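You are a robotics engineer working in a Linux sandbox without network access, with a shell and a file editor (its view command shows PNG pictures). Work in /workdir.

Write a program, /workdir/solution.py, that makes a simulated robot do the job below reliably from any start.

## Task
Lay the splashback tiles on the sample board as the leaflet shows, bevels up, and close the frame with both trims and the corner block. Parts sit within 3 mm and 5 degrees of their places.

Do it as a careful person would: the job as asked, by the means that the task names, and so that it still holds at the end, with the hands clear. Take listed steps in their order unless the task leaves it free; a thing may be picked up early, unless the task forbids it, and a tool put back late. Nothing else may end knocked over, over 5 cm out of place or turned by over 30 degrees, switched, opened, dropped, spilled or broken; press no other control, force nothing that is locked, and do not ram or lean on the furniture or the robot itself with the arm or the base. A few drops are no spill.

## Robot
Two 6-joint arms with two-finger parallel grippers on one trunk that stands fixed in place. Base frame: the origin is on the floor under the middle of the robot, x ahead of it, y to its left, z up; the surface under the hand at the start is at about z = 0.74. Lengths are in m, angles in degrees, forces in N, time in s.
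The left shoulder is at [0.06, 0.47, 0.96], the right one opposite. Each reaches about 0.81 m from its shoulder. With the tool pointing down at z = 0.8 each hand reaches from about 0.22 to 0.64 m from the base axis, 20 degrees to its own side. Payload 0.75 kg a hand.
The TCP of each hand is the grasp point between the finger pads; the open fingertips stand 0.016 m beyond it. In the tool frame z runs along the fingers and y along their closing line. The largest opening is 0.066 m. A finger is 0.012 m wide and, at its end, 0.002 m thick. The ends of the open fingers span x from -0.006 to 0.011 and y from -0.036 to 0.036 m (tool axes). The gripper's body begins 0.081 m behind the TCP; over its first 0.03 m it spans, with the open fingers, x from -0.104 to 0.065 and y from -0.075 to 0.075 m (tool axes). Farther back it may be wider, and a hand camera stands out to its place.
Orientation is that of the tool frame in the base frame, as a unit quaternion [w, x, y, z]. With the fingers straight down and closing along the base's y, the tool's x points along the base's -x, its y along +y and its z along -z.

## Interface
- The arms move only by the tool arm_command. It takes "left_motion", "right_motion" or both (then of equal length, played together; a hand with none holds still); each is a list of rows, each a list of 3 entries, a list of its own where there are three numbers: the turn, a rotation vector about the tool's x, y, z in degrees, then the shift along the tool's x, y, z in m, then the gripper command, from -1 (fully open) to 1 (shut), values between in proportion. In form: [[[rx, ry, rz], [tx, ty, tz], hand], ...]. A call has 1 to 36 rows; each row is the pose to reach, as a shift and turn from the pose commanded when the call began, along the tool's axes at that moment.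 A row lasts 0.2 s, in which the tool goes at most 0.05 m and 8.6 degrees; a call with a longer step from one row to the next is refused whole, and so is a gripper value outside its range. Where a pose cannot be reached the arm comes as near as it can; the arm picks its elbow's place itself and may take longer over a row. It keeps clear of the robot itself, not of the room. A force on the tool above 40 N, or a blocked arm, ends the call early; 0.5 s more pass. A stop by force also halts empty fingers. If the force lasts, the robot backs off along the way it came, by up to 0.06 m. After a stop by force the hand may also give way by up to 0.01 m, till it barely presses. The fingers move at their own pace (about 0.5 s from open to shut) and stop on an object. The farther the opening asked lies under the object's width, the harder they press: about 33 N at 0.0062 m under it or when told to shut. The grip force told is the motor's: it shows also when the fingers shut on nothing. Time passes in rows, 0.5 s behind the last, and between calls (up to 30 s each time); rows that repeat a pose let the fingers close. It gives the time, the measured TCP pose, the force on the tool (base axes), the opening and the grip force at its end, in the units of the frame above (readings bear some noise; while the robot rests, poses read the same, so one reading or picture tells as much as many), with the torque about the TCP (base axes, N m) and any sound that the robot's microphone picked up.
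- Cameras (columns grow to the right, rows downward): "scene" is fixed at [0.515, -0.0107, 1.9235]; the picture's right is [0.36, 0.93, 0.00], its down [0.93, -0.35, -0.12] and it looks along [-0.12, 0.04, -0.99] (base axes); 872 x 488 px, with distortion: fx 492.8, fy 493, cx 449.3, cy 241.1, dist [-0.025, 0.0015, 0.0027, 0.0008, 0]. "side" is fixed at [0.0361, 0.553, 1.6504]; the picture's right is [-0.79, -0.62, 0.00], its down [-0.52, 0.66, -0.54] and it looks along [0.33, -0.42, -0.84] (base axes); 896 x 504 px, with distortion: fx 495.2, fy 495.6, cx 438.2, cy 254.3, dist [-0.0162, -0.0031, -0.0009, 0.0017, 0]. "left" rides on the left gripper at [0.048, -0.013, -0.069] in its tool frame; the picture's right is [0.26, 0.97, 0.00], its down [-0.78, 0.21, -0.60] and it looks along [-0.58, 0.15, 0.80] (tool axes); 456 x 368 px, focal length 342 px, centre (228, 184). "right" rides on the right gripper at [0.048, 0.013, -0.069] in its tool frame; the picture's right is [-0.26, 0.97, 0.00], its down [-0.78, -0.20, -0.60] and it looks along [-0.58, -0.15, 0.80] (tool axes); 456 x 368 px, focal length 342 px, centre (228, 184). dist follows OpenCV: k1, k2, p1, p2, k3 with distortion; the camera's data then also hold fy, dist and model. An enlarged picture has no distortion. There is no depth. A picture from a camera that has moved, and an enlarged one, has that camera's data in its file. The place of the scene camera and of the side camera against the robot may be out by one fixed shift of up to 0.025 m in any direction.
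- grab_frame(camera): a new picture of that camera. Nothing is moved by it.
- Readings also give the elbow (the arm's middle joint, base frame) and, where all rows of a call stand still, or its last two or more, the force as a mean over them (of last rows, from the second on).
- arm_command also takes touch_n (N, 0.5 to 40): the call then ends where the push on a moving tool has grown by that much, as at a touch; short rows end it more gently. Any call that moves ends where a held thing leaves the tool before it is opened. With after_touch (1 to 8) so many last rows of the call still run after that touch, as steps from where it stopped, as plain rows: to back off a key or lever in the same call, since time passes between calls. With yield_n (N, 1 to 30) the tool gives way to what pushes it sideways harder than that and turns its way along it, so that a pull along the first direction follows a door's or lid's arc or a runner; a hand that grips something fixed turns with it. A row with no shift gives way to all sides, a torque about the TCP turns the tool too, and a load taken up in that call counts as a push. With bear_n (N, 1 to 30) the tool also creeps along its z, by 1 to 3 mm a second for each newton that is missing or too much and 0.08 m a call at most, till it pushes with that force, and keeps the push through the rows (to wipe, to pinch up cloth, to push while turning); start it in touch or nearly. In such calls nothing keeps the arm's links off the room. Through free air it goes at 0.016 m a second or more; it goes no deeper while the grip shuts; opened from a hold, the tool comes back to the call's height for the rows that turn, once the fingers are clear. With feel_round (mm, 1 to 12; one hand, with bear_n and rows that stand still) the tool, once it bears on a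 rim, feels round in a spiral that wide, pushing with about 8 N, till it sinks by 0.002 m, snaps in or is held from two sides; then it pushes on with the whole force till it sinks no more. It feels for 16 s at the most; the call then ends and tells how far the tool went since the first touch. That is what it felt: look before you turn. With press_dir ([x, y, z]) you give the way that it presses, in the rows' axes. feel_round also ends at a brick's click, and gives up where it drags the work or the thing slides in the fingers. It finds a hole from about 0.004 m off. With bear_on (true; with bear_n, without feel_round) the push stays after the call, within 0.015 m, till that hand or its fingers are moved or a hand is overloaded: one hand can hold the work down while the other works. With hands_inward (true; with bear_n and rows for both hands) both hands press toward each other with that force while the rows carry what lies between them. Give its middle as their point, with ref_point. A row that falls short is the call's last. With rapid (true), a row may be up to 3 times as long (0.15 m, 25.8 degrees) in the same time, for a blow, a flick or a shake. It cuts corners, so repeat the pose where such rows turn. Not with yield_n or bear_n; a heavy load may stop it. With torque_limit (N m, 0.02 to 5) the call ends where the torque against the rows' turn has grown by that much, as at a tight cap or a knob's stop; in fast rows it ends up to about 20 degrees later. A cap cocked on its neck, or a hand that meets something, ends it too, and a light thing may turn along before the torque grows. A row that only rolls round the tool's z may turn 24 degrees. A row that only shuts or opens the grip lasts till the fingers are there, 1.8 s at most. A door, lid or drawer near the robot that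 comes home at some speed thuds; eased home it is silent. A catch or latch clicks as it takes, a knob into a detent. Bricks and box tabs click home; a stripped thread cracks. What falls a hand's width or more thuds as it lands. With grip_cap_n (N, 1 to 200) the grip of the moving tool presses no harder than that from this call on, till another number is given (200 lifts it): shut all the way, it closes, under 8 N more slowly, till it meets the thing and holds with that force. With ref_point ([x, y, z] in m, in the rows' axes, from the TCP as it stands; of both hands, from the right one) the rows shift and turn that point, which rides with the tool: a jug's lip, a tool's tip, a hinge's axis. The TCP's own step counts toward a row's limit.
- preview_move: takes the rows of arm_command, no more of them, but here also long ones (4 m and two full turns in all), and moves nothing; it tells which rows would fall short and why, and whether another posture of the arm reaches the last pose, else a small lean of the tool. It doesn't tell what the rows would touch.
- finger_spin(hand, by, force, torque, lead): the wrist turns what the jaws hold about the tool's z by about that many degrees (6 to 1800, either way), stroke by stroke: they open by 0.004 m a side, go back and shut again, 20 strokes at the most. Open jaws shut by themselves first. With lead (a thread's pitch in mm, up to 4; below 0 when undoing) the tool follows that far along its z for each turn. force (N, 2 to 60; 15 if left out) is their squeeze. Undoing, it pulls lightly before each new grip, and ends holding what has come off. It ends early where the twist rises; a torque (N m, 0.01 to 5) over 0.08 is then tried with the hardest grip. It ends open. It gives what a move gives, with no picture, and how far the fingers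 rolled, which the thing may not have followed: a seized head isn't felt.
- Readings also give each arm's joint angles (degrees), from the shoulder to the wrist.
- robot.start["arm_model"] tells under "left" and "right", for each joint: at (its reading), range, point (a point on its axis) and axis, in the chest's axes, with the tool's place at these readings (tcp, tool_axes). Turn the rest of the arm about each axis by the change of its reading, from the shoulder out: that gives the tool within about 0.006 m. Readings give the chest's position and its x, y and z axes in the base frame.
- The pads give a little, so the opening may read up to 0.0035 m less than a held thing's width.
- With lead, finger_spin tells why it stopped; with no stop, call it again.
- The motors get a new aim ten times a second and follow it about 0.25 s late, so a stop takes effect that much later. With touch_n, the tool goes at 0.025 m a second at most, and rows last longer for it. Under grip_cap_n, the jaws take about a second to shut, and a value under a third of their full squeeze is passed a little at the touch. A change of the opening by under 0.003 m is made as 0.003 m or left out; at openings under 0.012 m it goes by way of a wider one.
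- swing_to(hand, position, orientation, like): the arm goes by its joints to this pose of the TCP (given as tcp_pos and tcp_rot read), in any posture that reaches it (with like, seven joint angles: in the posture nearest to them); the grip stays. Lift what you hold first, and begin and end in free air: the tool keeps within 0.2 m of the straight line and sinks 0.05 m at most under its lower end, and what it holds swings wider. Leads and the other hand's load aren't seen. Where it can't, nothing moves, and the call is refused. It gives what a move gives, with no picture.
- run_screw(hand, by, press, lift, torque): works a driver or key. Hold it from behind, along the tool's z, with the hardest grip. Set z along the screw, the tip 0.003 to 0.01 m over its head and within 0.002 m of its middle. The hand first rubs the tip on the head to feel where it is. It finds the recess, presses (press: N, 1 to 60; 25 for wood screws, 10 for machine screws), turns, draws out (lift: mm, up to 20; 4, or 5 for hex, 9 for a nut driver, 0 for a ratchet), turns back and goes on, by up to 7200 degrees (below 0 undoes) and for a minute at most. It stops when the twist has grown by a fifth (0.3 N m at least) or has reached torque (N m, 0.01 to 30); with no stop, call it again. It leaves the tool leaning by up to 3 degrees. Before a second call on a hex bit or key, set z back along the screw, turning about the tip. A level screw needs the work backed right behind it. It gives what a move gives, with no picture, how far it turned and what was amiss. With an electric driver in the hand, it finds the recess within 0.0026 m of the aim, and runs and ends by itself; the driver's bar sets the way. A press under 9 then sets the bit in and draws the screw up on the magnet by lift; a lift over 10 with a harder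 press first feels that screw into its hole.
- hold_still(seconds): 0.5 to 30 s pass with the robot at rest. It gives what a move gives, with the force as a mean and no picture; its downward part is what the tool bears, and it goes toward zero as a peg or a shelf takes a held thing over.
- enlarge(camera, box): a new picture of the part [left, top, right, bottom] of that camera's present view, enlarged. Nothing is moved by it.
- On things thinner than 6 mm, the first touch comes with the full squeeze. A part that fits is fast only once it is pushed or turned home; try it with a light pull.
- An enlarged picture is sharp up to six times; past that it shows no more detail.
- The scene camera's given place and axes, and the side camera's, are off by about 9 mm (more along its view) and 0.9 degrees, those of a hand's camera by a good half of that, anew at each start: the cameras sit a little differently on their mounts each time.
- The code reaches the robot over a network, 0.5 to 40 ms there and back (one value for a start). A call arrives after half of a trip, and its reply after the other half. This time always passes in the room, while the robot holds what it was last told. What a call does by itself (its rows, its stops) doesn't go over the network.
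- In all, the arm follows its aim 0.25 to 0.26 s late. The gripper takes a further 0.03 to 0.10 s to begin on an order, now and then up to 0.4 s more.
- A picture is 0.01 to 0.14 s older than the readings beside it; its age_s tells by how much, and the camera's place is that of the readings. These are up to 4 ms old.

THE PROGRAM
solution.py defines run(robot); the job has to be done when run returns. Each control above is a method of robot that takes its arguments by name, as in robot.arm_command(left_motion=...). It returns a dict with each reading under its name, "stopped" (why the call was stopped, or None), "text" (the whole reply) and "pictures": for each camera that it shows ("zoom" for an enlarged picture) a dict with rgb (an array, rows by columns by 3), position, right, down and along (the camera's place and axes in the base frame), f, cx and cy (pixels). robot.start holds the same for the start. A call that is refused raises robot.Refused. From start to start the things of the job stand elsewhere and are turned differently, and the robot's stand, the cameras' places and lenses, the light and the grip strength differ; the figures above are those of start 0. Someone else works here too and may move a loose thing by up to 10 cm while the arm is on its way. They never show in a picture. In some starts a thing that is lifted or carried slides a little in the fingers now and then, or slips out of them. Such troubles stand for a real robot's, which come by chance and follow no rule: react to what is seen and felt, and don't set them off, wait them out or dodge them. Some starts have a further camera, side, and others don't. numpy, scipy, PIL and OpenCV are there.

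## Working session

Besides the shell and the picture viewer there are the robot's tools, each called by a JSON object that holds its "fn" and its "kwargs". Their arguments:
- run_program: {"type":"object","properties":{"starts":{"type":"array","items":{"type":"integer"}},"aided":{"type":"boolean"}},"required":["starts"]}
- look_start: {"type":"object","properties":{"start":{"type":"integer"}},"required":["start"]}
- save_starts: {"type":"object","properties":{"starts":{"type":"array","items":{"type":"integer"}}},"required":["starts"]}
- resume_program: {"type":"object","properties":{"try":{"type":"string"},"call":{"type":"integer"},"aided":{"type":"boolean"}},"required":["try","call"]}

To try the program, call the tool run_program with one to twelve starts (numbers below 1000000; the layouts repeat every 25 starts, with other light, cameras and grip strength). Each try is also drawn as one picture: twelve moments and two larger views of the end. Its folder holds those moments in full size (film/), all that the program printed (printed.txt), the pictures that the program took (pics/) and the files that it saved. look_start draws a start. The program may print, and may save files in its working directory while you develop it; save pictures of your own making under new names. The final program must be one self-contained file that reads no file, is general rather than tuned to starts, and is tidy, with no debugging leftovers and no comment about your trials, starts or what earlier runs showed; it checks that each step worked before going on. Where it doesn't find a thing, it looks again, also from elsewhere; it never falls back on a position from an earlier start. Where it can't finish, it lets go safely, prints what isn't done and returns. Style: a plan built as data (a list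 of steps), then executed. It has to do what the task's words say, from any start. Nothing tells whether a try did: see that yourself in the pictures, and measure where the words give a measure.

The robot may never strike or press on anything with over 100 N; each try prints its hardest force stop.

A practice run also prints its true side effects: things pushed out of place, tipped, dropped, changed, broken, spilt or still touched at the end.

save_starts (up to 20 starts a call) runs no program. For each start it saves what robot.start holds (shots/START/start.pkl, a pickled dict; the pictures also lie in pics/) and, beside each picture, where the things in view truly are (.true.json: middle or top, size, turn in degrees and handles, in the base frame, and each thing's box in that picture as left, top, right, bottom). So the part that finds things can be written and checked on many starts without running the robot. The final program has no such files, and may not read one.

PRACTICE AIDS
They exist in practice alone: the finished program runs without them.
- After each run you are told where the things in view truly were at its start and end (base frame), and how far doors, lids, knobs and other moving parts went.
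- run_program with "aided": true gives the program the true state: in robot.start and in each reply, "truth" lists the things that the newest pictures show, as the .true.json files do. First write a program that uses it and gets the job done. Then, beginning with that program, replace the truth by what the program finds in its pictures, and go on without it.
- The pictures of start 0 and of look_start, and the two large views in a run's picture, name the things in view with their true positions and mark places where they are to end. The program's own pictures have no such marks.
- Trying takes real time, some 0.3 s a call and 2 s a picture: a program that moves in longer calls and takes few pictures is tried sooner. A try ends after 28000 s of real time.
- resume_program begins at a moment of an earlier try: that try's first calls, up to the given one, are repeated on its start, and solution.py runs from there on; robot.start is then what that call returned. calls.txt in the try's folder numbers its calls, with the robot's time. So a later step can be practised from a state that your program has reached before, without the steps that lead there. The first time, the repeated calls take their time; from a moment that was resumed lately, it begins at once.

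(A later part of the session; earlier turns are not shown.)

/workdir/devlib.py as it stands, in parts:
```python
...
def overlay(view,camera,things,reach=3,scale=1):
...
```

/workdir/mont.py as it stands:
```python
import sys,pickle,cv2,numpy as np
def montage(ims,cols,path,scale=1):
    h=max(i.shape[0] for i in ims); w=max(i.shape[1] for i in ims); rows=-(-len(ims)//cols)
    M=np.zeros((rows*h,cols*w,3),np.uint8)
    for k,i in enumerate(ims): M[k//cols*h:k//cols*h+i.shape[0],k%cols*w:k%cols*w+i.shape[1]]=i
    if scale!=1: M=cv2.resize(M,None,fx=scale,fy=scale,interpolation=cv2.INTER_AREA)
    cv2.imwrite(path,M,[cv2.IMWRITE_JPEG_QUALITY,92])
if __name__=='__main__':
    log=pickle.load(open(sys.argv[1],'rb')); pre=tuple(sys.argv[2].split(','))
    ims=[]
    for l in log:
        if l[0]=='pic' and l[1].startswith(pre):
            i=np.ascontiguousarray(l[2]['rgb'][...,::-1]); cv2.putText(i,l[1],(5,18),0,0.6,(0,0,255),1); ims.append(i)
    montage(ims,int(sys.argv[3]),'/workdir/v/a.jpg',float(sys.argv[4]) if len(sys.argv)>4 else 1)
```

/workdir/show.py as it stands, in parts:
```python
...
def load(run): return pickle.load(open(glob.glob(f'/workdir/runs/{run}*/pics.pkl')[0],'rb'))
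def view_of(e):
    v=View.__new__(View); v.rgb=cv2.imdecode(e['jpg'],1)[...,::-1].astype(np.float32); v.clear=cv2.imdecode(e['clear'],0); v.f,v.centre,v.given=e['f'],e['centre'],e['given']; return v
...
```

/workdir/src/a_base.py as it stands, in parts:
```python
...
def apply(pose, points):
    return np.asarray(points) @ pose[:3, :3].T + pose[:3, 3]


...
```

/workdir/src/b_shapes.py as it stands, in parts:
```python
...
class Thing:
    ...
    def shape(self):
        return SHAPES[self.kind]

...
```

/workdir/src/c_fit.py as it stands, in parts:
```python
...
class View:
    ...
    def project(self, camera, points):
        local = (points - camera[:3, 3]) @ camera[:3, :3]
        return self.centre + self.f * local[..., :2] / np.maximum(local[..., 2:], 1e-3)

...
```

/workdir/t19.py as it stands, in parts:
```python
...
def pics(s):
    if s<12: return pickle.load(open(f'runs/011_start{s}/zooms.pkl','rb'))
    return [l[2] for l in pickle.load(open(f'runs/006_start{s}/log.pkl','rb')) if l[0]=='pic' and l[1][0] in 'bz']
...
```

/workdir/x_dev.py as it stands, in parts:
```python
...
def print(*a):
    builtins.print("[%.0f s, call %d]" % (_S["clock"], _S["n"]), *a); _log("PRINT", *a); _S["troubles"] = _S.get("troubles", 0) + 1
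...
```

```bash
cd /workdir && cat src/j_job.py; cat x_dev.py x_drop.py mk.sh tr.sh
```

```text
# ---------------------------------------------------------------- the plan

PITCH = 49.5 * MM
# Tiles are aimed a little toward the fixed trims, which leaves the loose trims room.
SNUG = np.array([1.2, 0.7]) * MM


@dataclass(frozen=True)
class Slot:
    """A part's place in the board's frame."""
    kind: str
    x: float
    y: float
    yaw: float
    where: str

    def __str__(self):
        return f"the {self.kind} {self.where}"


@dataclass(frozen=True)
class Step:
    action: str
    slots: tuple = ()
    aside: float = 0.0


def tile_row(number, *kinds):
    """The slots of a row, from left to right; rows count from the far trim."""
    slots, left = [], 3 * PITCH - SPAN / 2
    for kind in kinds:
        length = PITCH if kind == "half tile" else 2 * PITCH
        slots.append(Slot(kind, (2.5 - number) * PITCH - DEPTH / 2, left - length / 2, 90 * DEG,
                          f"in row {number}, place {len(slots) + 1}"))
        left -= length
    return tuple(slots)


ROWS = (tile_row(1, "black tile", "black tile", "black tile"),
        tile_row(2, "half tile", "grey tile", "grey tile", "half tile"),
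        tile_row(3, "black tile", "green tile", "black tile"),
        tile_row(4, "half tile", "grey tile", "grey tile", "half tile"))
FRAME = (Slot("corner block", NEAR_LINE, RIGHT_LINE, 0.0, "on the corner pin"),
         Slot("long trim", NEAR_LINE, -SPAN / 2, 90 * DEG, "on the near pins"),
         Slot("short trim", -DEPTH / 2, RIGHT_LINE, 0.0, "on the right pins"))
SLOTS = sum(ROWS, ()) + FRAME

# The pins leave no room to bring the last row's right half tile in last: it goes in early and a
# little aside, and the check of the row pushes it home.
PLAN = [Step("prepare"),
        *(step for row in ROWS[:3] for step in (*(Step("lay", (slot,)) for slot in row), Step("check", row))),
        Step("lay", ROWS[3][:1]),
        Step("lay", ROWS[3][3:], aside=-3.7 * MM),
        Step("lay", ROWS[3][1:2]),
        Step("lay", ROWS[3][2:3]),
        Step("check", sum(ROWS, ())),
        *(Step("pin", (slot,)) for slot in FRAME),
        Step("check", SLOTS)]


# ---------------------------------------------------------------- doing it

class Job:
    """Each action works from what the room is known to hold, so it can be begun again after trouble."""

    def __init__(self, robot):
        self.room = Room(robot)
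        self.hands = Hands(robot, self.room)
        self.planner = self.hands.planner
        self.mishaps = (Trouble, robot.Refused)

    def place(self, slot, offset=(0, 0)):
        return self.room.board.pose @ flat(slot.x + offset[0], slot.y + offset[1], SLAB, slot.yaw)

    def misfit(self, part, pose):
        """How far each corner lies from where this pose would have it, in the board's axes."""
        pose = min((pose @ turned for turned in part.shape.turns), key=lambda p: -p[:3, 0] @ part.pose[:3, 0])
        return (apply(part.pose, part.shape.corners) - apply(pose, part.shape.corners)) @ self.room.board.pose[:3, :3]

    def fills(self, part, slot, tolerance):
        misfit = self.misfit(part, self.place(slot))
        return part.kind == slot.kind and np.linalg.norm(misfit.mean(0)) < tolerance and np.abs(misfit).max() < 7 * MM

    def unfinished(self, slots):
        return [slot for slot in slots if not any(self.fills(part, slot, 3 * MM) for part in self.room.parts)]

    def survey(self, part=None):
        """Takes the arms out of the way and looks at the whole table, or at a part and, if it is there, the board."""
        for arm in self.hands.arms:
            self.hands.park(arm)
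        if part is None:
            return self.room.survey()
        points = apply(part.pose, part.shape.corners)
        if self.room.support(part.place) > TABLE_Z:
            return self.room.survey(np.vstack([points, [self.place(slot)[:3, 3] for slot in SLOTS]]))
        return self.room.survey(np.vstack([points - 0.03, points + 0.03]))

    def candidates(self, slot):
        """The parts that are free to go into the slot; one that lies on the board or on another comes alone."""
        def free():
            return [part for part in self.room.parts if part.kind == slot.kind
                    and not any(self.fills(part, other, 6 * MM) for other in SLOTS if other != slot)]

        def aside(part):
            return self.room.rests(part) and self.room.support(part.place) == TABLE_Z

        if self.room.stale or not free():
            self.survey()
            if self.room.missing(*STOCK):
                self.hands.scout()
        if not free():
            raise Trouble(f"no {slot.kind} is seen")
        parts = sorted(free(), key=lambda part: (aside(part), np.linalg.norm(part.place - self.place(slot)[:3, 3])))
        return parts if aside(parts[0]) else parts[:1]

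    def fetch(self, parts, spots):
        """Carries one of the parts on its way, or drags one to where it can be taken."""
        carry = self.planner.carry(parts, spots)
        if carry:
            self.hands.carry(carry)
            return self.survey(carry.part)
        strokes = {part: self.planner.drag(part, spots) for part in parts}
        stroke = cheapest(filter(None, strokes.values()))
        if stroke is None:
            raise Trouble(f"no {parts[0].kind} can be reached")
        part = next(part for part in parts if strokes[part] is stroke)
        self.hands.inspect(stroke.arm, part, stroke.start[:3, :3])
        stroke = self.planner.drag(part, spots) or stroke
        self.hands.bear_on(stroke)
        part.pose = shifted(part.pose, stroke.shift)
        return self.survey(part)

    def prepare(self, step):
        self.survey()
        for arm in self.hands.arms[::-1]:
            if not arm.calibrated:
                self.hands.calibrate(arm)

    def lay(self, step):
        """Brings a tile near its slot and pushes it home; tells whether anything had to be moved."""
        slot, = step.slots
        goal, nudges = self.place(slot, SNUG + (0, step.aside)), 0
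        for moves in range(20):
            tile, *_ = tiles = self.candidates(slot)
            misfit = self.misfit(tile, goal) / MM
            off = np.abs(misfit.mean(0)[:2])
            near = np.abs(misfit).max() < 4.5 and self.room.rests(tile)
            if near and (nudges == 4 or (misfit[:, :2] > (-1.6, -1.1)).all() and misfit[:, 1].max() < 1.7):
                return moves > 0
            push = self.planner.push(tile, goal, 0.4 * MM * nudges) if off.min() < 15 and off.max() < 115 else None
            if push:
                self.hands.push(tile, *push)
                self.survey(tile)
                nudges += near
            elif near:
                return moves > 0
            else:
                self.fetch(tiles, self.planner.staging(tile, goal))
        raise Trouble(f"{slot} does not go home")

    def pin(self, step):
        """Sets a trim or the block on its pins and presses it down, which tells whether it is seated."""
        slot, = step.slots
        for _ in range(10):
            part, = self.candidates(slot)
            if np.abs(self.misfit(part, self.place(slot))).max() > 2.5 * MM:
                self.fetch([part], [Spot(0, self.place(slot), pinned=True)])
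                continue
            heights = []
            for hole in part.shape.holes:
                stroke = self.planner.press(part, [(1 - share, share * hole) for share in (0.85, 0.6, 0.3, 0)], 0 * UP)
                if stroke is None:
                    raise Trouble(f"{slot} cannot be pressed")
                heights.append(self.hands.bear_on(stroke))
            if max(heights) < 2.2 * MM:
                return True
            part.pose = shifted(part.pose, UP * max(np.mean(heights), 3 * MM))
        raise Trouble(f"{slot} does not go down")

    def check(self, step):
        """Looks at the whole table from above, and puts right what is amiss in these slots."""
        for _ in range(3):
            self.survey()
            amiss = [self.lay(Step("lay", (slot,))) for slot in step.slots if slot not in FRAME]
            amiss += [self.pin(Step("pin", (slot,))) for slot in self.unfinished(step.slots) if slot in FRAME]
            if not any(amiss):
                break

    def let_go(self):
        """Sets down whatever is still held, and takes the hands away."""
        self.room.stale = True
        for arm in self.hands.arms:
            for _ in range(3):
                try:
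                    if arm.busy and arm.calibrated:
                        self.hands.withdraw(arm)
                        self.hands.put_aside(arm)
                    self.hands.park(arm)
                except self.mishaps as mishap:
                    print(f"While letting go: {mishap}.")

    def do(self, step):
        """Does a step, beginning it again from a new look after trouble; tells whether that worked."""
        for _ in range(8):
            try:
                getattr(self, step.action)(step)
                return True
            except self.mishaps as mishap:
                print(f"Trouble: {mishap}.")
                self.let_go()
        return False


def run(robot):
    job = Job(robot)
    all(job.do(step) for step in PLAN)
    job.let_go()
    left = job.unfinished(SLOTS) if job.room.board else SLOTS
    print("Not done: " + "; ".join(map(str, left)) + "." if left else "All tiles are laid and the frame is closed.")


# ======== development logging (not part of the final program)
import pickle, time, traceback, builtins
_MAXCALLS, _MAXTROUBLES = 1800, 8
_T = open("trace.txt", "w"); _D = [0]; _PICS = []; _S = {"clock": 0.0, "truth": [], "n": 0}
np.set_printoptions(precision=1, suppress=True, linewidth=200)
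def _log(*a):
    _T.write("%6.1f %4d " % (_S["clock"], _S["n"]) + "  " * _D[0] + " ".join(str(x) for x in a) + "\n"); _T.flush()
def print(*a):
    builtins.print("[%.0f s, call %d]" % (_S["clock"], _S["n"]), *a); _log("PRINT", *a); _S["troubles"] = _S.get("troubles", 0) + 1
class _Robot:
    def __init__(s, r): s.r = r; s.start = r.start; s.Refused = r.Refused; _S["truth"] = r.start.get("truth", [])
    def __getattr__(s, name):
        def call(**k):
            _S["n"] += 1
            if _S["n"] > _MAXCALLS or _S.get("troubles", 0) > _MAXTROUBLES: raise KeyError("dev abort")
            r = getattr(s.r, name)(**k)
            _S["clock"] = r.get("clock", _S["clock"])
            if r.get("truth"): _S["truth"] = r["truth"]
            if name in ("arm_command", "swing_to"):
                odd = [l for l in r["text"].split("\n") if ":" not in l[:22] or l.startswith(("sound", "stopped", "note"))]
                odd = [l for l in odd if l.strip() and not l.startswith(("left_", "right_", "chest", "clock", "left joints allow", "right joints allow"))]
                if odd: _log("TEXT", odd)
            return r
        return call
def _board(pose):
    b = inverse(_J.room.board.pose) @ pose
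    return "b(%.1f %.1f %.1f | %.1f %.1f %.1f)" % (*(b[:3, 3] / MM), *(Rotation.from_matrix(b[:3, :3]).as_euler("xyz") / DEG))
def _slotmiss(part):
    best = min(((_J.misfit(part, _J.place(s)), s) for s in SLOTS if s.kind == part.kind), key=lambda p: np.abs(p[0]).max())
    return "slot%s max %.1f" % (best[0].mean(0) / MM, np.abs(best[0]).max() / MM) if np.abs(best[0]).max() < 0.12 else ""
def _wrap(cls, name, before=None, after=None):
    old = getattr(cls, name)
    def new(self, *a, **k):
        if before: _log(name.upper(), before(self, *a, **k))
        _D[0] += 1
        try: r = old(self, *a, **k)
        except Trouble as t:
            _log("!! trouble in", name, t); raise
        finally: _D[0] -= 1
        if after:
            t = after(self, r, *a, **k)
            if not (isinstance(t, str) and t == "-"): _log(name + ":", t)
        return r
    setattr(cls, name, new)
def _tilt(p): return "tilt %.0f" % np.degrees(np.arccos(min(1, -p[2, 2])))
def _miss(arm, pose): return "miss %s rot %s F %s" % ((apply(arm.tool, TIP) - apply(pose, TIP)) / MM, difference(arm.tool, pose)[3:] / DEG, np.array(arm.reply[arm.side + "_contact_force"]))
def _overlay(view, camera, things):
    im = np.ascontiguousarray(view.rgb[..., ::-1]).astype(np.uint8); raw = cv2.imencode(".jpg", im, [1, 93])[1]
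    return raw, view.clear.copy() if view.clear.size < 2e5 else None
_FITS = []
_fit = fit
def fit(views, camera, covariance, things, doubts, *a, **k):
    before = [(t.kind, t.pose.copy()) for t in things]
    f = _fit(views, camera, covariance, things, doubts, *a, **k)
    _FITS.append((views, camera, covariance, before, [(t.kind, t.pose.copy()) for t in things], f, things)); del _FITS[:-12]
    return f
def _keep(tag, entry):
    views, camera, covariance, before, after, f, things = entry
    for v in views[:12]:
        _PICS.append(dict(extra=_S.get("extra"), tag=tag, n=_S["n"], jpg=cv2.imencode(".jpg", v.rgb[..., ::-1].astype(np.uint8), [1, 95])[1], clear=cv2.imencode(".png", v.clear)[1], f=v.f, centre=v.centre, given=v.given,
                          camera0=camera, covariance=covariance, camera=f.camera, before=before, after=after))
_look = Hands.look
def look(self, arm, part=None, guesses=(), rough=False):
    _FITS.clear(); tool = arm.tool; ok = "raised"; _S["extra"] = (arm.mount, arm.width, arm.side)
    try:
        ok = _look(self, arm, part, guesses, rough); return ok
    finally:
        if _FITS:
            e = max(_FITS, key=lambda e: e[5].matched[e[6][-1]].sum()); f, things = e[5], e[6]
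            _keep("look %s %s" % (arm.side, ok), e if ok is True else _FITS[0])
            d = difference(arm.tool, tool)
            _log("look#%d" % (len(_PICS) - 1), ok, "fits", len(_FITS), "share %.2f of %d" % (f.share(*things), sum(v.sum() for v in f.stations.values())), "tool moved", (apply(arm.tool, TIP) - apply(tool, TIP)) / MM, d[3:] / DEG,
                 *([part.kind, f.matched[things[-1]], f.stations[things[-1]], "vs guess", difference(part.pose, guesses[0][0]) / np.r_[[MM] * 3, [DEG] * 3], _board(part.pose), _slotmiss(part)] if part else []),
                 "refuted", [t.kind for t in things if f.refutes(t)] or "")
Hands.look = look
_wrap(Job, "do", lambda s, step: (step.action, [str(x) for x in step.slots][:1]))
_wrap(Job, "let_go", lambda s: "")
_wrap(Hands, "carry", lambda s, p: "%s %s %s cost %.1f %s off %.0f spots %d" % (p.arm.side, p.part.kind, p.part.place / MM, p.cost, _tilt(p.grip), apply(p.grip, TIP)[0] / MM, len(p.spots)))
_wrap(Hands, "take", lambda s, a, p, g: "", lambda s, r, a, p, g: "width %.1f %s" % (a.width / MM, _miss(a, p.pose @ g)))
_wrap(Hands, "put", lambda s, a, sp: "")
_wrap(Hands, "push", lambda s, t, st, ah, ex: "%s %s shift %s %s cost %.1f expect %s" % (st.arm.side, t.kind, st.shift / MM, _tilt(st.start), st.cost, _slotmiss(Thing(t.kind, ex))))
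_wrap(Hands, "bear_on", lambda s, st: "%s at %s shift %s %s" % (st.arm.side, st.start[:3, 3] / MM, st.shift / MM, _tilt(st.start)), lambda s, r, st: "height %.1f" % (r / MM))
_wrap(Hands, "calibrate", lambda s, a: a.side, lambda s, r, a: "errors %s %s" % (a.errors[:6] / DEG, a.errors[6:9] / MM))
_wrap(Hands, "park", None)
_wrap(Arm, "glide", None, lambda s, r, pose, *a, **k: _miss(s, pose))
_settle = Arm.settle
def settle(self, miss, tol, tries):
    n = _S["n"]; m = miss(self.tool); _settle(self, miss, tol, tries); _log("settle x%d" % (_S["n"] - n), m[:4] / MM, "->", miss(self.tool)[:4] / MM)
Arm.settle = settle
_wrap(Arm, "descend", None, lambda s, r, pose: _miss(s, pose))
_wrap(Hands, "thread", None, lambda s, r, a, pose: r)
_wrap(Hands, "set_down", None, lambda s, r, a, pose: r)
_wrap(Arm, "set_fingers", None, lambda s, r, o: "asked %.1f width %.1f force %s" % (o / MM, s.width / MM, s.reply[s.side + "_gripper_force"]))
def _laid(s):
    out = []
    for k, slot in enumerate(SLOTS):
        for p in s.parts:
            m = _J.misfit(p, _J.place(slot)) / MM
            if p.kind == slot.kind and np.abs(m.mean(0)).max() < 20:
                out.append("%d:%.1f,%.1f" % (k, *m.mean(0)[:2]) + ("/%.1f" % (wrap(yaw_of(p.pose) - yaw_of(_J.place(slot)), p.shape.period) / DEG)))
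    return " ".join(out)
def _surveyed(s, r, *a):
    _FITS and _PICS.extend(dict(tag="survey", n=_S["n"], jpg=cv2.imencode(".jpg", v.rgb[..., ::-1].astype(np.uint8), [1, 95])[1], clear=cv2.imencode(".png", v.clear)[1], f=v.f, centre=v.centre, given=v.given,
                 camera0=s.camera, camera=s.camera, before=None, after=[(t.kind, t.pose.copy()) for t in s.things]) for v in r)
    pickle.dump((s.camera, s.leaflet, s.front, [(t.kind, t.pose) for t in s.things], [(a.mount, a.errors, a.doubt, a.edges, a.calibrated) for a in _J.hands.arms]), open("state%04d.pkl" % _S["n"], "wb"))
    return "pics to #%d; %d parts, missing %s; laid: %s" % (len(_PICS) - 1, len(s.parts), [k for k in STOCK if s.missing(k)], _laid(s))
_wrap(Room, "survey", None, _surveyed)
_find_hole = find_hole
def find_hole(v, camera, pose):
    r = _find_hole(v, camera, pose)
    _PICS.append(dict(tag="hole", n=_S["n"], jpg=cv2.imencode(".jpg", v.rgb[..., ::-1].astype(np.uint8), [1, 95])[1], clear=cv2.imencode(".png", v.clear)[1], f=v.f, centre=v.centre, given=v.given,
                 camera0=camera, camera=camera, before=None, after=[(t.kind, t.pose.copy()) for t in _J.room.things]))
    _log("hole#%d" % (len(_PICS) - 1), None if r is None else r / MM); return r
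_wrap(Room, "refine", None, lambda s, r, p: _slotmiss(p))
def _held(s): return (_slotmiss(Thing(s.load.kind, s.tool @ inverse(s.grip))) + " " + _board(s.tool @ inverse(s.grip)) + " F %s" % np.array(s.reply[s.side + "_contact_force"])) if s.load else ""
_wrap(Arm, "follow", None, lambda s, r, *a, **k: _held(s) if s.load and len(s.load.shape.holes) else "-")
_wrap(Arm, "rock", lambda s, f, sp: _held(s), lambda s, r, f, sp: _held(s))
_read = Arm.read
def read(self, reply): _read(self, reply); self.reply = reply
Arm.read = read
_wrap(Hands, "scout", lambda s: "", lambda s, r: [k for k in STOCK if s.room.missing(k)])
_Job = Job
def Job(robot):
    global _J
    _J = _Job(robot); return _J
_run = run
def run(robot):
    t0 = time.process_time()
    try: _run(_Robot(robot))
    except Exception:
        builtins.print(traceback.format_exc()[-700:] if 'dev abort' not in traceback.format_exc() else 'dev abort')
    finally:
        pickle.dump(_PICS, open("pics.pkl", "wb")); builtins.print("cpu %.0f s" % (time.process_time() - t0))
# dev: lets the load fall on some carries
_rng = np.random.default_rng(1); _DROP = dict(n=0, armed=False, done=set())
_MAXTROUBLES = 40
_put2 = Hands.put
def put(self, arm, spots):
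    _DROP["n"] += 1
    part = arm.load
    _DROP["armed"] = (len(part.shape.holes) and part.kind not in _DROP["done"]) or (_DROP["n"] > 4 and _DROP["n"] % 3 == 0 and not len(part.shape.holes))
    if _DROP["armed"]: _DROP["done"].add(part.kind)
    return _put2(self, arm, spots)
Hands.put = put
_follow2 = Arm.follow
def follow(self, path, opening=None, free=True):
    if _DROP["armed"] and self.load:
        _DROP["armed"] = False
        k = max(int(len(path) * _rng.uniform(0.62, 0.92)), 2); shut = self.opening
        _follow2(self, path[:k]); _log("DROP", self.load.kind, _board(self.tool @ inverse(self.grip)))
        _follow2(self, path[k:k + 3] or path[-1:], min(shut + 22 * MM, OPEN)); self.set_fingers(shut)
        raise Trouble("dropped for a test")
    return _follow2(self, path, opening, free)
Arm.follow = follow
cd /workdir; cat src/*.py x_dev.py "$@" > solution.py; python3 -m py_compile solution.py
# tr.sh RUN [pattern] : filtered trace
grep -v "joints allow a turn about the tool's z of: \[[-0-9., ]*\]\"\]$" runs/$1*/trace.txt | grep -E "${2:-.}" | sed -E 's/ +/ /g; s/\[ /[/g; s/refuted $//; s/tool moved/tm/; s/ fits 1//' 
```

```bash
cd /workdir && bash tr.sh 022 | awk '$1>=815 && $1<=1116' | grep -E "DROP|CARRY|survey|PRINT|look#|SCOUT|scout|LET_GO|DO |PUSH|take" | cut -c1-330
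```

```text
 818.9 554 survey: pics to #172; 17 parts, missing []; laid: 0:0.9,0.7/-0.2 1:0.6,1.1/-0.0 2:1.0,1.8/-0.0 3:1.4,0.8/0.1 4:0.5,1.6/-0.4
 818.9 554 DO ('lay', ['the grey tile in row 2, place 3'])
 818.9 554 CARRY left grey tile [493.2 194. 740. ] cost 2.0 tilt 0 off 0 spots 1
 825.3 556 look#173 True share 0.79 of 403 tm [0.6 -0.6 0.5] [0.1 0.1 -0.1] grey tile [56. 13.] [56. 14.] vs guess [0.1 -0.1 -0. -0. 0. -0. ] b(-168.0 100.3 0.0 | 0.0 0.0 -60.3) 
 829.4 560 take: width 48.4 miss [-0.4 1.2 -0.3] rot [0.2 0.1 0.1] F [-0.2 0.4 6.1]
 831.3 561 DROP grey tile b(-215.8 75.7 40.9 | -0.0 0.3 -72.2)
 833.5 563 PRINT Trouble: dropped for a test.
 833.5 563 LET_GO 
 839.8 582 survey: pics to #188; 17 parts, missing []; laid: 0:0.9,0.9/-0.3 1:0.7,1.1/0.2 2:1.0,1.6/-0.1 3:1.4,0.9/0.0 4:0.6,1.6/-0.4
 839.8 582 CARRY left grey tile [496. 431.9 740. ] cost 2.0 tilt 22 off 0 spots 1
 851.4 584 look#189 True share 0.99 of 69 tm [0.1 0.1 0.1] [-0. -0. -0.] grey tile [55. 13.] [56. 13.] vs guess [-0.3 0.3 -0. -0. -0. 0. ] b(-167.5 338.6 0.0 | 0.0 -0.0 2.0) 
 855.2 588 take: width 48.4 miss [0.9 0.6 0.9] rot [-0.1 -0. -0.1] F [-9.1 0.7 3.5]
 861.4 590 look#190 True share 0.92 of 127 tm [-0.3 0.1 -0.1] [-0.1 0. -0.1] grey tile [41. 13.] [43. 13.] vs guess [-0.4 0.4 -0.3 -0.1 0. -0.1] b(-159.5 -93.6 37.6 | -0.0 0.1 90.2) slot[14.3 5.8 26. ] max 26.1 
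 876.6 600 survey: pics to #191; 17 parts, missing []; laid: 0:0.9,0.7/-0.1 1:0.6,1.1/-0.0 2:1.0,1.7/-0.0 3:1.4,0.8/0.0 4:0.5,1.6/-0.4 11:15.1,4.6/0.2
 876.6 600 CARRY right grey tile [501.2 -1.2 751.6] cost 1.3 tilt 30 off 0 spots 55
 882.7 602 look#192 True share 0.93 of 521 tm [-1. 0.1 0.1] [0. -0.2 -0.1] grey tile [58. 26.] [58. 26.] vs guess [-0.8 -0.1 0. 0. -0. -0.1] b(-159.5 -95.0 11.6 | -0.0 -0.0 90.0) slot[14.3 4.4 -0. ] max 14.3 
 887.0 606 take: width 48.4 miss [-0.4 1.1 0.7] rot [-0. -0.2 0.2] F [-6.1 -4.7 3.2]
 889.3 608 look#193 False fits 7 share 0.86 of 435 tm [0.1 -0. -0. ] [-0. 0. 0.] grey tile [40. 8.] [42. 19.] vs guess [-0. 0. -0. -0. 0. -0.] b(-86.3 -200.6 36.4 | 0.2 0.5 89.9) slot[-11.6 -2.2 24.8] max 25.3 
 889.3 608 PRINT Trouble: the grey tile does not lie well in the fingers.
 889.3 608 LET_GO 
 903.4 631 survey: pics to #208; 17 parts, missing []; laid: 0:0.9,0.8/-0.3 1:0.7,1.1/0.3 2:1.0,1.6/-0.1 3:1.5,0.8/-0.0 4:0.6,1.6/-0.4
 903.4 631 CARRY right grey tile [499.4 -26.6 751.6] cost 1.2 tilt 30 off 0 spots 55
 912.8 633 look#209 True share 0.92 of 589 tm [-0.7 -0.1 -0.4] [-0. 0.1 -0.1] grey tile [58. 25.] [58. 26.] vs guess [-0.8 -0.1 0. 0. -0. -0. ] b(-161.1 -120.3 11.6 | -0.0 -0.0 90.5) slot[12.7 -20.9 -0. ] max 21.2 
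 917.0 637 take: width 48.4 miss [1.4 0. 1.1] rot [0.2 -0.2 0. ] F [4.4 1. 5.4]
 919.1 638 DROP grey tile b(-93.4 -192.6 34.5 | 0.2 0.2 90.1)
 921.4 640 PRINT Trouble: dropped for a test.
 921.4 640 LET_GO 
 929.3 659 survey: pics to #224; 16 parts, missing ['grey tile']; laid: 0:0.9,0.8/-0.3 1:0.7,1.1/0.2 2:1.0,1.6/-0.1 3:1.5,0.9/-0.0 5:-16.3,4.2/0.0
 929.3 659 SCOUT 
 950.8 661 look#225 True share 0.89 of 37 tm [0.6 -0. 0.3] [-0. -0. 0.1] 
 954.6 664 look#226 True share 1.00 of 101 tm [-0. -0. 0.3] [-0. -0. 0.] 
 959.5 667 look#227 True share 0.85 of 26 tm [0.2 0.1 -0.1] [0. -0. -0.] 
 966.4 670 look#228 True share 0.95 of 286 tm [-0.2 -0.1 0.1] [0. 0.1 0.1] 
 970.6 673 look#229 True share 0.96 of 359 tm [0.2 -0.3 -0.3] [0. -0.1 -0.1] 
 975.4 676 look#230 True share 0.98 of 177 tm [0.1 0.2 0.2] [-0. -0. 0.] 
 981.2 679 look#231 True share 0.80 of 626 tm [0.1 0.3 -0.1] [-0. 0.2 -0. ] refuted ['black tile']
 981.2 680 scout: []
 981.2 680 PUSH right grey tile shift [21.5 -3.7 0. ] tilt 25 cost 0.2 expect slot[1.2 0.7 0. ] max 1.2
 986.5 682 look#232 True share 0.71 of 543 tm [-0.1 -0.3 0.2] [0.1 -0. -0. ] refuted ['grey tile']
 999.8 691 survey: pics to #233; 17 parts, missing []; laid: 0:0.9,0.7/-0.1 1:0.8,1.1/0.0 2:0.9,1.8/0.1 3:1.4,0.8/0.0 4:0.6,-0.8/-0.3 5:0.9,-0.1/-0.3
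 999.8 691 DO ('lay', ['the half tile in row 2, place 4'])
 999.8 691 CARRY right half tile [572. -441.6 740. ] cost 0.8 tilt 12 off 0 spots 42
1009.3 693 look#234 True share 0.96 of 134 tm [-0.2 -0.1 -0.1] [-0. -0.1 0. ] half tile [26. 26.] [26. 26.] vs guess [-0.1 -0.1 0. -0. -0. -0.1] b(-84.6 -534.8 -0.0 | 0.0 0.0 -40.1) 
1013.4 697 take: width 48.0 miss [-2.9 -0. -1.6] rot [0.1 0.7 -0.1] F [-5.2 0.4 3.6]
1016.6 699 look#235 True share 0.86 of 138 tm [0.1 0.2 0. ] [0. 0. 0.] half tile [11. 26.] [13. 26.] vs guess [1.1 0.2 -0.1 0.1 -0.9 -0. ] b(-78.6 -283.6 36.6 | 0.3 -0.6 0.1) slot[-3.9 -10.9 25. ] max 25.4 
1028.5 708 survey: pics to #236; 17 parts, missing []; laid: 0:1.0,0.7/-0.2 1:0.8,1.2/0.1 2:1.0,1.8/0.1 3:1.4,0.8/-0.1 4:0.6,-0.8/-0.3 5:1.0,-0.3/-0.2 6:-1.2,-13.7/-0.0
1028.5 708 PUSH right half tile shift [2.5 18.4 0. ] tilt 25 cost 0.2 expect slot[1.2 0.7 -0. ] max 1.2
1034.7 710 look#237 True share 0.93 of 257 tm [0.6 0.6 -0.6] [-0. 0. 0.] 
1048.6 720 survey: pics to #238; 17 parts, missing []; laid: 0:0.9,0.7/-0.1 1:0.8,1.0/0.1 2:1.0,1.8/0.1 3:1.4,0.7/0.0 4:0.6,-0.7/-0.3 5:1.0,-0.3/-0.2 6:-0.9,0.3/0.0
1048.6 720 PUSH right half tile shift [6.1 0.4 0. ] tilt 25 cost 0.2 expect slot[1.2 0.7 0. ] max 1.2
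1055.9 722 look#239 True share 0.89 of 381 tm [0.2 -0.2 0.2] [0. -0. -0.] 
1068.2 731 survey: pics to #240; 17 parts, missing []; laid: 0:0.9,0.7/-0.1 1:0.8,1.1/0.1 2:1.0,1.8/0.2 3:1.4,0.3/0.0 4:0.6,3.7/-0.3 5:1.0,-0.3/-0.2 6:-0.0,-0.0/0.5
1068.2 731 DO ('check', ['the half tile in row 2, place 1'])
1068.2 746 survey: pics to #255; 15 parts, missing ['grey tile']; laid: 0:0.9,0.8/-0.3 1:0.8,1.1/0.2 2:1.0,1.6/-0.0 3:1.4,0.9/-0.0 6:-0.0,-0.1/0.5
1068.2 746 CARRY left grey tile [394.1 280.2 740. ] cost 3.1 tilt 35 off 0 spots 46
1088.0 748 look#256 True share 0.98 of 114 tm [0.3 0.1 0.2] [0. -0.1 0. ] grey tile [55. 13.] [56. 14.] vs guess [-0.4 0.1 -0. -0. 0. 0.1] b(-268.3 185.9 0.0 | 0.0 0.0 -84.0) 
1092.1 752 take: width 48.4 miss [1.6 -2.5 -0. ] rot [-0.4 -0.1 0. ] F [-5.8 5.5 3.6]
1101.6 755 look#257 True share 0.93 of 85 tm [-0.4 -0.1 -0.1] [-0. 0. -0.] grey tile [38. 13.] [43. 13.] vs guess [-0.4 0.4 -0.3 -0.3 -0.1 -0.1] b(-134.1 -101.9 38.0 | -0.7 0.5 89.7) slot[39.7 -2.5 26.4] max 39.9 
1114.8 762 survey: pics to #258; 17 parts, missing []; laid: 0:1.0,0.7/0.0 1:1.1,1.0/0.1 2:1.0,1.7/0.1 3:1.4,0.8/-0.0 4:1.4,0.3/-0.0 5:0.9,-0.4/-0.1 6:-0.0,0.0/0.5
1114.8 777 survey: pics to #273; 17 parts, missing []; laid: 0:1.1,0.9/0.0 1:1.1,1.1/-0.0 2:1.0,1.6/-0.0 3:1.5,1.7/0.0 4:1.5,-0.7/-0.0 5:0.9,-0.3/-0.1 6:-0.0,-0.1/0.5
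1114.8 777 DO ('lay', ['the black tile in row 3, place 1'])
1114.8 777 PRINT Trouble: no black tile can be reached.
1114.8 777 LET_GO 
1114.8 792 survey: pics to #288; 17 parts, missing []; laid: 0:1.1,0.9/0.0 1:1.1,1.1/-0.0 2:1.0,1.6/-0.0 3:1.4,1.7/0.0 4:1.5,-0.7/-0.0 5:0.9,-0.4/-0.1 6:-0.0,-0.1/0.5
1114.8 792 PRINT Trouble: no black tile can be reached.
1114.8 792 LET_GO 
1114.8 807 survey: pics to #303; 17 parts, missing []; laid: 0:1.1,0.8/0.0 1:1.0,1.0/-0.0 2:1.0,1.6/-0.0 3:1.4,1.7/-0.0 4:1.5,-0.7/-0.0 5:0.9,-0.3/-0.1 6:-0.0,-0.1/0.5
1114.8 807 PRINT Trouble: no black tile can be reached.
1114.8 807 LET_GO 
1114.8 822 survey: pics to #318; 17 parts, missing []; laid: 0:1.1,0.9/0.0 1:1.1,1.0/-0.0 2:1.0,1.6/-0.0 3:1.4,1.7/-0.0 4:1.5,-0.6/-0.0 5:0.9,-0.3/-0.1 6:-0.0,-0.1/0.5
1114.8 822 PRINT Trouble: no black tile can be reached.
1114.8 822 LET_GO 
1114.8 837 survey: pics to #333; 17 parts, missing []; laid: 0:1.1,0.9/0.0 1:1.1,1.1/-0.0 2:1.0,1.6/-0.0 3:1.4,1.7/-0.0 4:1.5,-0.7/-0.0 5:0.9,-0.3/-0.2 6:-0.0,-0.1/0.5
1114.8 837 PRINT Trouble: no black tile can be reached.
1114.8 837 LET_GO 
1114.8 852 survey: pics to #348; 17 parts, missing []; laid: 0:1.1,0.9/0.0 1:1.1,1.0/-0.0 2:1.0,1.6/-0.0 3:1.4,1.7/0.0 4:1.5,-0.6/-0.0 5:0.9,-0.3/-0.1 6:-0.0,-0.1/0.5
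1114.8 852 PRINT Trouble: no black tile can be reached.
1114.8 852 LET_GO 
1114.8 867 survey: pics to #363; 17 parts, missing []; laid: 0:1.1,0.8/0.0 1:1.1,1.0/-0.0 2:1.0,1.6/-0.0 3:1.4,1.7/0.0 4:1.5,-0.6/-0.0 5:0.9,-0.3/-0.2 6:-0.0,-0.1/0.5
1114.8 867 PRINT Trouble: no black tile can be reached.
1114.8 867 LET_GO 
1114.8 882 survey: pics to #378; 17 parts, missing []; laid: 0:1.1,0.8/0.0 1:1.1,1.1/0.0 2:1.0,1.6/0.0 3:1.4,1.7/-0.0 4:1.5,-0.6/-0.0 5:0.9,-0.3/-0.2 6:-0.0,-0.1/0.5
1114.8 882 PRINT Trouble: no black tile can be reached.
1114.8 882 LET_GO 
1114.8 882 LET_GO 
1114.8 882 PRINT Not done: the black tile in row 3, place 1; the green tile in row 3, place 2; the black tile in row 3, place 3; the half tile in row 4, place 1; the grey tile in row 4, place 2; the grey tile in row 4, place 3; the half tile in row 4, place 4; the corner block on the corner pin; the long trim on the near pins; t
```

View /workdir/runs/022_start3/film.png

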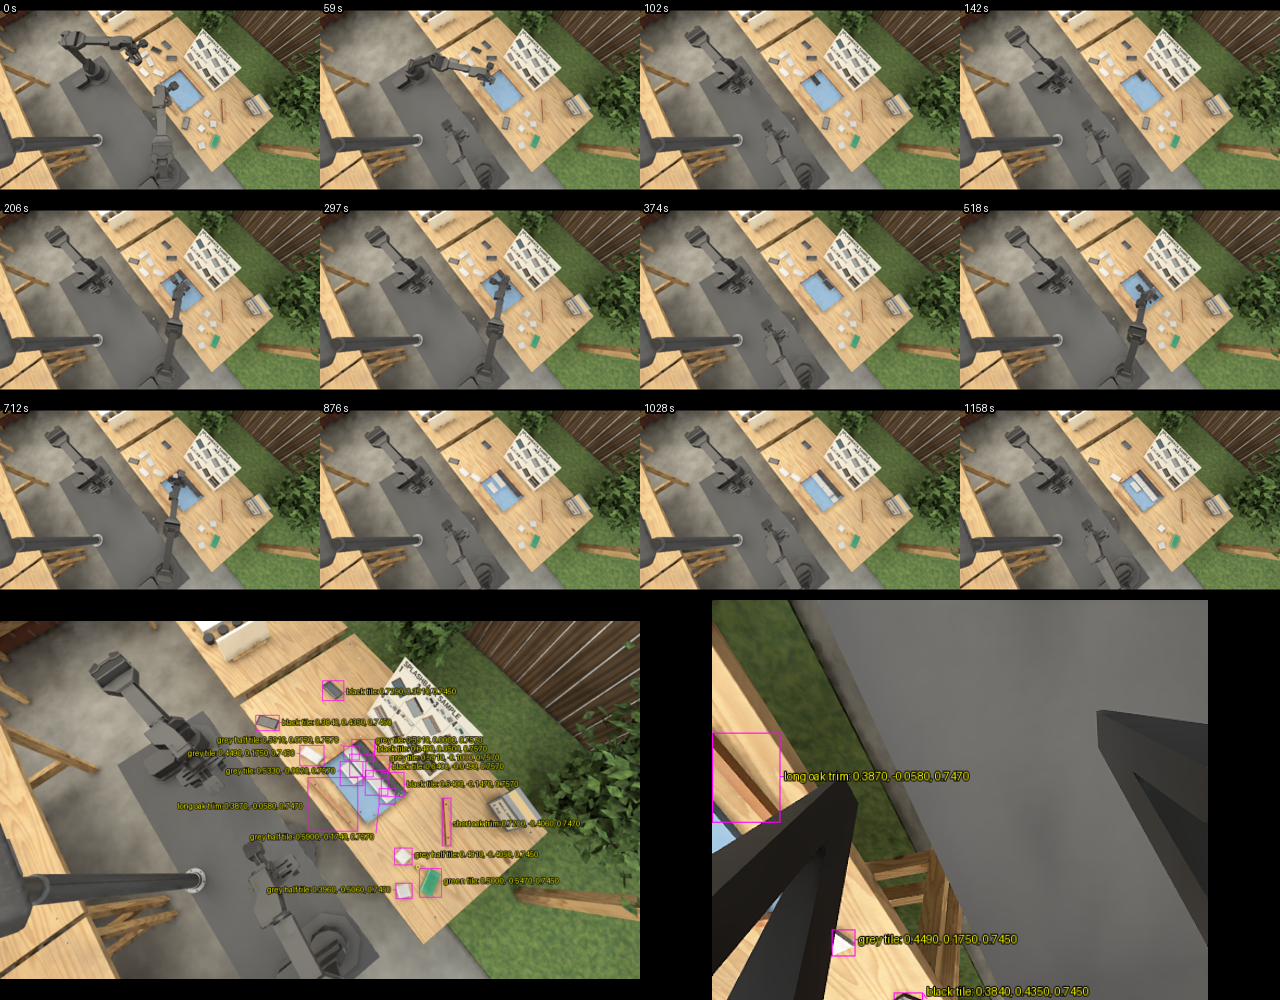

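```bash
cd /workdir && cat show.py devlib.py && python3 - <<'E'
import pickle,glob
P=pickle.load(open(glob.glob('runs/022*/pics.pkl')[0],'rb'))
for i in list(range(209,226))+list(range(240,257)): print(i,P[i]['tag'],P[i]['n'],round(P[i]['f']),P[i]['centre'].round())
E
```

```text
# python3 show.py rundir i j k ...  -> v/a.jpg  (overlay of logged looks; suffix b = before fit, r = raw)
from devlib import *
import sys
def load(run): return pickle.load(open(glob.glob(f'/workdir/runs/{run}*/pics.pkl')[0],'rb'))
def view_of(e):
    v=View.__new__(View); v.rgb=cv2.imdecode(e['jpg'],1)[...,::-1].astype(np.float32); v.clear=cv2.imdecode(e['clear'],0); v.f,v.centre,v.given=e['f'],e['centre'],e['given']; return v
def wire(v,camera,things,sc,box):
    x0,y0,x1,y1=box
    im=cv2.resize(np.ascontiguousarray(v.rgb[y0:y1,x0:x1,::-1]).astype(np.uint8),None,fx=sc,fy=sc,interpolation=cv2.INTER_CUBIC)
    for k,t in enumerate(things):
        for s in t.shape.solids:
            for j in (1,2):
                P=s.points[:,j]
                if np.isnan(P).any(): continue
                for p in v.project(camera,apply(t.pose,P)):
                    cv2.circle(im,tuple(np.int32(np.round(((p-(x0,y0)+0.5)*sc-0.5)*16)).tolist()),18,[(0,255,255),(0,255,0),(0,0,255),(255,255,0),(255,0,255)][k%5],-1,cv2.LINE_AA,4)
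    return im
if __name__=='__main__':
    L=load(sys.argv[1]); ims=[]
    for a in sys.argv[2:]:
        e=L[int(a.rstrip('br'))]; v=view_of(e); b=a.endswith('b')
        sc=(1.5 if len(sys.argv)<7 else 1) if v.rgb.shape[1]<500 else 0.8
        if a.endswith('r'): im=cv2.resize(v.rgb[...,::-1].astype(np.uint8),None,fx=sc,fy=sc,interpolation=cv2.INTER_CUBIC)
        else: im=overlay(v,e['camera0' if b else 'camera'],[Thing(*t) for t in e['before' if b else 'after']],2,sc)
        cv2.putText(im,a+' '+e['tag'],(4,16),0,0.55,(0,255,255),1); ims.append(im)
    h=max(i.shape[0] for i in ims); w=max(i.shape[1] for i in ims); c=min(len(ims),max(1,1400//w))
    ims=[np.pad(i,((0,h-i.shape[0]),(0,w-i.shape[1]),(0,0))) for i in ims]; ims+=[ims[0]*0]*(-len(ims)%c)
    cv2.imwrite('v/a.jpg',np.vstack([np.hstack(ims[k:k+c]) for k in range(0,len(ims),c)]),[1,88])
import glob,pickle,json,os
for _f in sorted(glob.glob('/workdir/src/*.py')): exec(compile(open(_f).read(),_f,'exec'))
np.set_printoptions(precision=2,suppress=True,linewidth=170)
from mont import montage
def overlay(view,camera,things,reach=3,scale=1):
    im=np.ascontiguousarray(view.rgb[...,::-1]).astype(np.uint8)
    im[view.clear==0]=im[view.clear==0]//2+np.uint8([60,0,60])
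    im=cv2.resize(im,None,fx=scale,fy=scale,interpolation=cv2.INTER_CUBIC)
    e=find_edges(view,camera,things,reach)
    if len(e.owner)==0: return im
    poses=np.array([t.pose for t in things]); P=np.einsum('nij,nj->ni',poses[e.owner,:3,:3],e.local)+poses[e.owner,:3,3]
    px=view.project(camera,P); miss=((px-e.pixel)*e.normal).sum(1)
    for p,m,w in zip(px,miss,e.weight):
        c=(0,255,0) if (w>0.15 and abs(m)<1.2) else (0,0,255)
        cv2.circle(im,tuple(np.int32(np.round(((p+0.5)*scale-0.5)*16)).tolist()),14,c,-1,cv2.LINE_AA,4)
    return im
def truth(s):
    th={}
    for f in glob.glob(f'/workdir/shots/{s%25}/pics/*.true.json'):
        for t in json.load(open(f))['things']: th[(t['name'],tuple(t['centre']))]=t
    return list(th.values())
class Fake:
    class Refused(Exception): pass
    def __init__(s,n): s.start=pickle.load(open(f'/workdir/shots/{n%25}/start.pkl','rb'))
def restore(run,n):
    f=glob.glob(f'/workdir/runs/{run}*/state{n:04d}.pkl')[0]; J=Job(Fake(int(f.split('start')[1].split('/')[0])))
    R=J.room; R.camera,R.leaflet,R.front,th,arms=pickle.load(open(f,'rb')); th=[Thing(*t) for t in th]; R.board,R.parts=th[0],th[1:]; R.stale=False
    for a,s in zip(J.hands.arms,arms): a.mount,a.errors,a.doubt,a.edges,a.calibrated=s; a.busy=False
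    return J
209 look right True 633 342 [228. 184.]
210 survey 659 1440 [704. 916.]
211 survey 659 1470 [708. 577.]
212 survey 659 1486 [709. 225.]
213 survey 659 1487 [ 710. -129.]
214 survey 659 1466 [ 708. -474.]
215 survey 659 1448 [218. 918.]
216 survey 659 1474 [216. 578.]
217 survey 659 1489 [215. 224.]
218 survey 659 1497 [ 213. -131.]
219 survey 659 1473 [ 216. -476.]
220 survey 659 1418 [-256.  910.]
221 survey 659 1455 [-270.  577.]
222 survey 659 1470 [-274.  226.]
223 survey 659 1470 [-274. -126.]
224 survey 659 1452 [-268. -469.]
225 look right True 661 342 [228. 184.]
240 survey 731 1488 [257. 320.]
241 survey 746 1440 [704. 916.]
242 survey 746 1470 [708. 577.]
243 survey 746 1486 [709. 225.]
244 survey 746 1487 [ 710. -129.]
245 survey 746 1466 [ 708. -474.]
246 survey 746 1448 [218. 918.]
247 survey 746 1474 [216. 578.]
248 survey 746 1489 [215. 224.]
249 survey 746 1497 [ 213. -131.]
250 survey 746 1473 [ 216. -476.]
251 survey 746 1418 [-256.  910.]
252 survey 746 1455 [-270.  577.]
253 survey 746 1470 [-274.  226.]
254 survey 746 1470 [-274. -126.]
255 survey 746 1452 [-268. -469.]
256 look left True 748 342 [228. 184.]
```

```bash
cd /workdir && python3 - <<'E'
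from show import *
L=load('022')
ims=[]
for i in (217,248,240,258):
    e=L[i]; v=view_of(e); th=[Thing(*t) for t in e['after']]
    c=v.project(e['camera'],apply(th[0].pose,[(-0.1,-0.15,0.02)]))[0].astype(int)
    x0,y0=max(c[0]-260,0),max(c[1]-230,0)
    print(i,v.rgb.shape,c)
    raw=cv2.resize(v.rgb[y0:y0+460,x0:x0+520,::-1].astype(np.uint8),None,fx=1.3,fy=1.3,interpolation=cv2.INTER_CUBIC)
    im=overlay(v,e['camera'],th,2,1.3)[int(y0*1.3):int(y0*1.3)+598,int(x0*1.3):int(x0*1.3)+676]
    ims.append(np.pad(im,((0,598-im.shape[0]),(0,676-im.shape[1]),(0,0))))
cv2.imwrite('v/a.jpg',np.vstack([np.hstack(ims[:2]),np.hstack(ims[2:])]),[1,90])
E
```

```text
217 (487, 872, 3) [400 111]
248 (487, 872, 3) [400 111]
240 (487, 872, 3) [442 207]
258 (487, 872, 3) [442 207]
```

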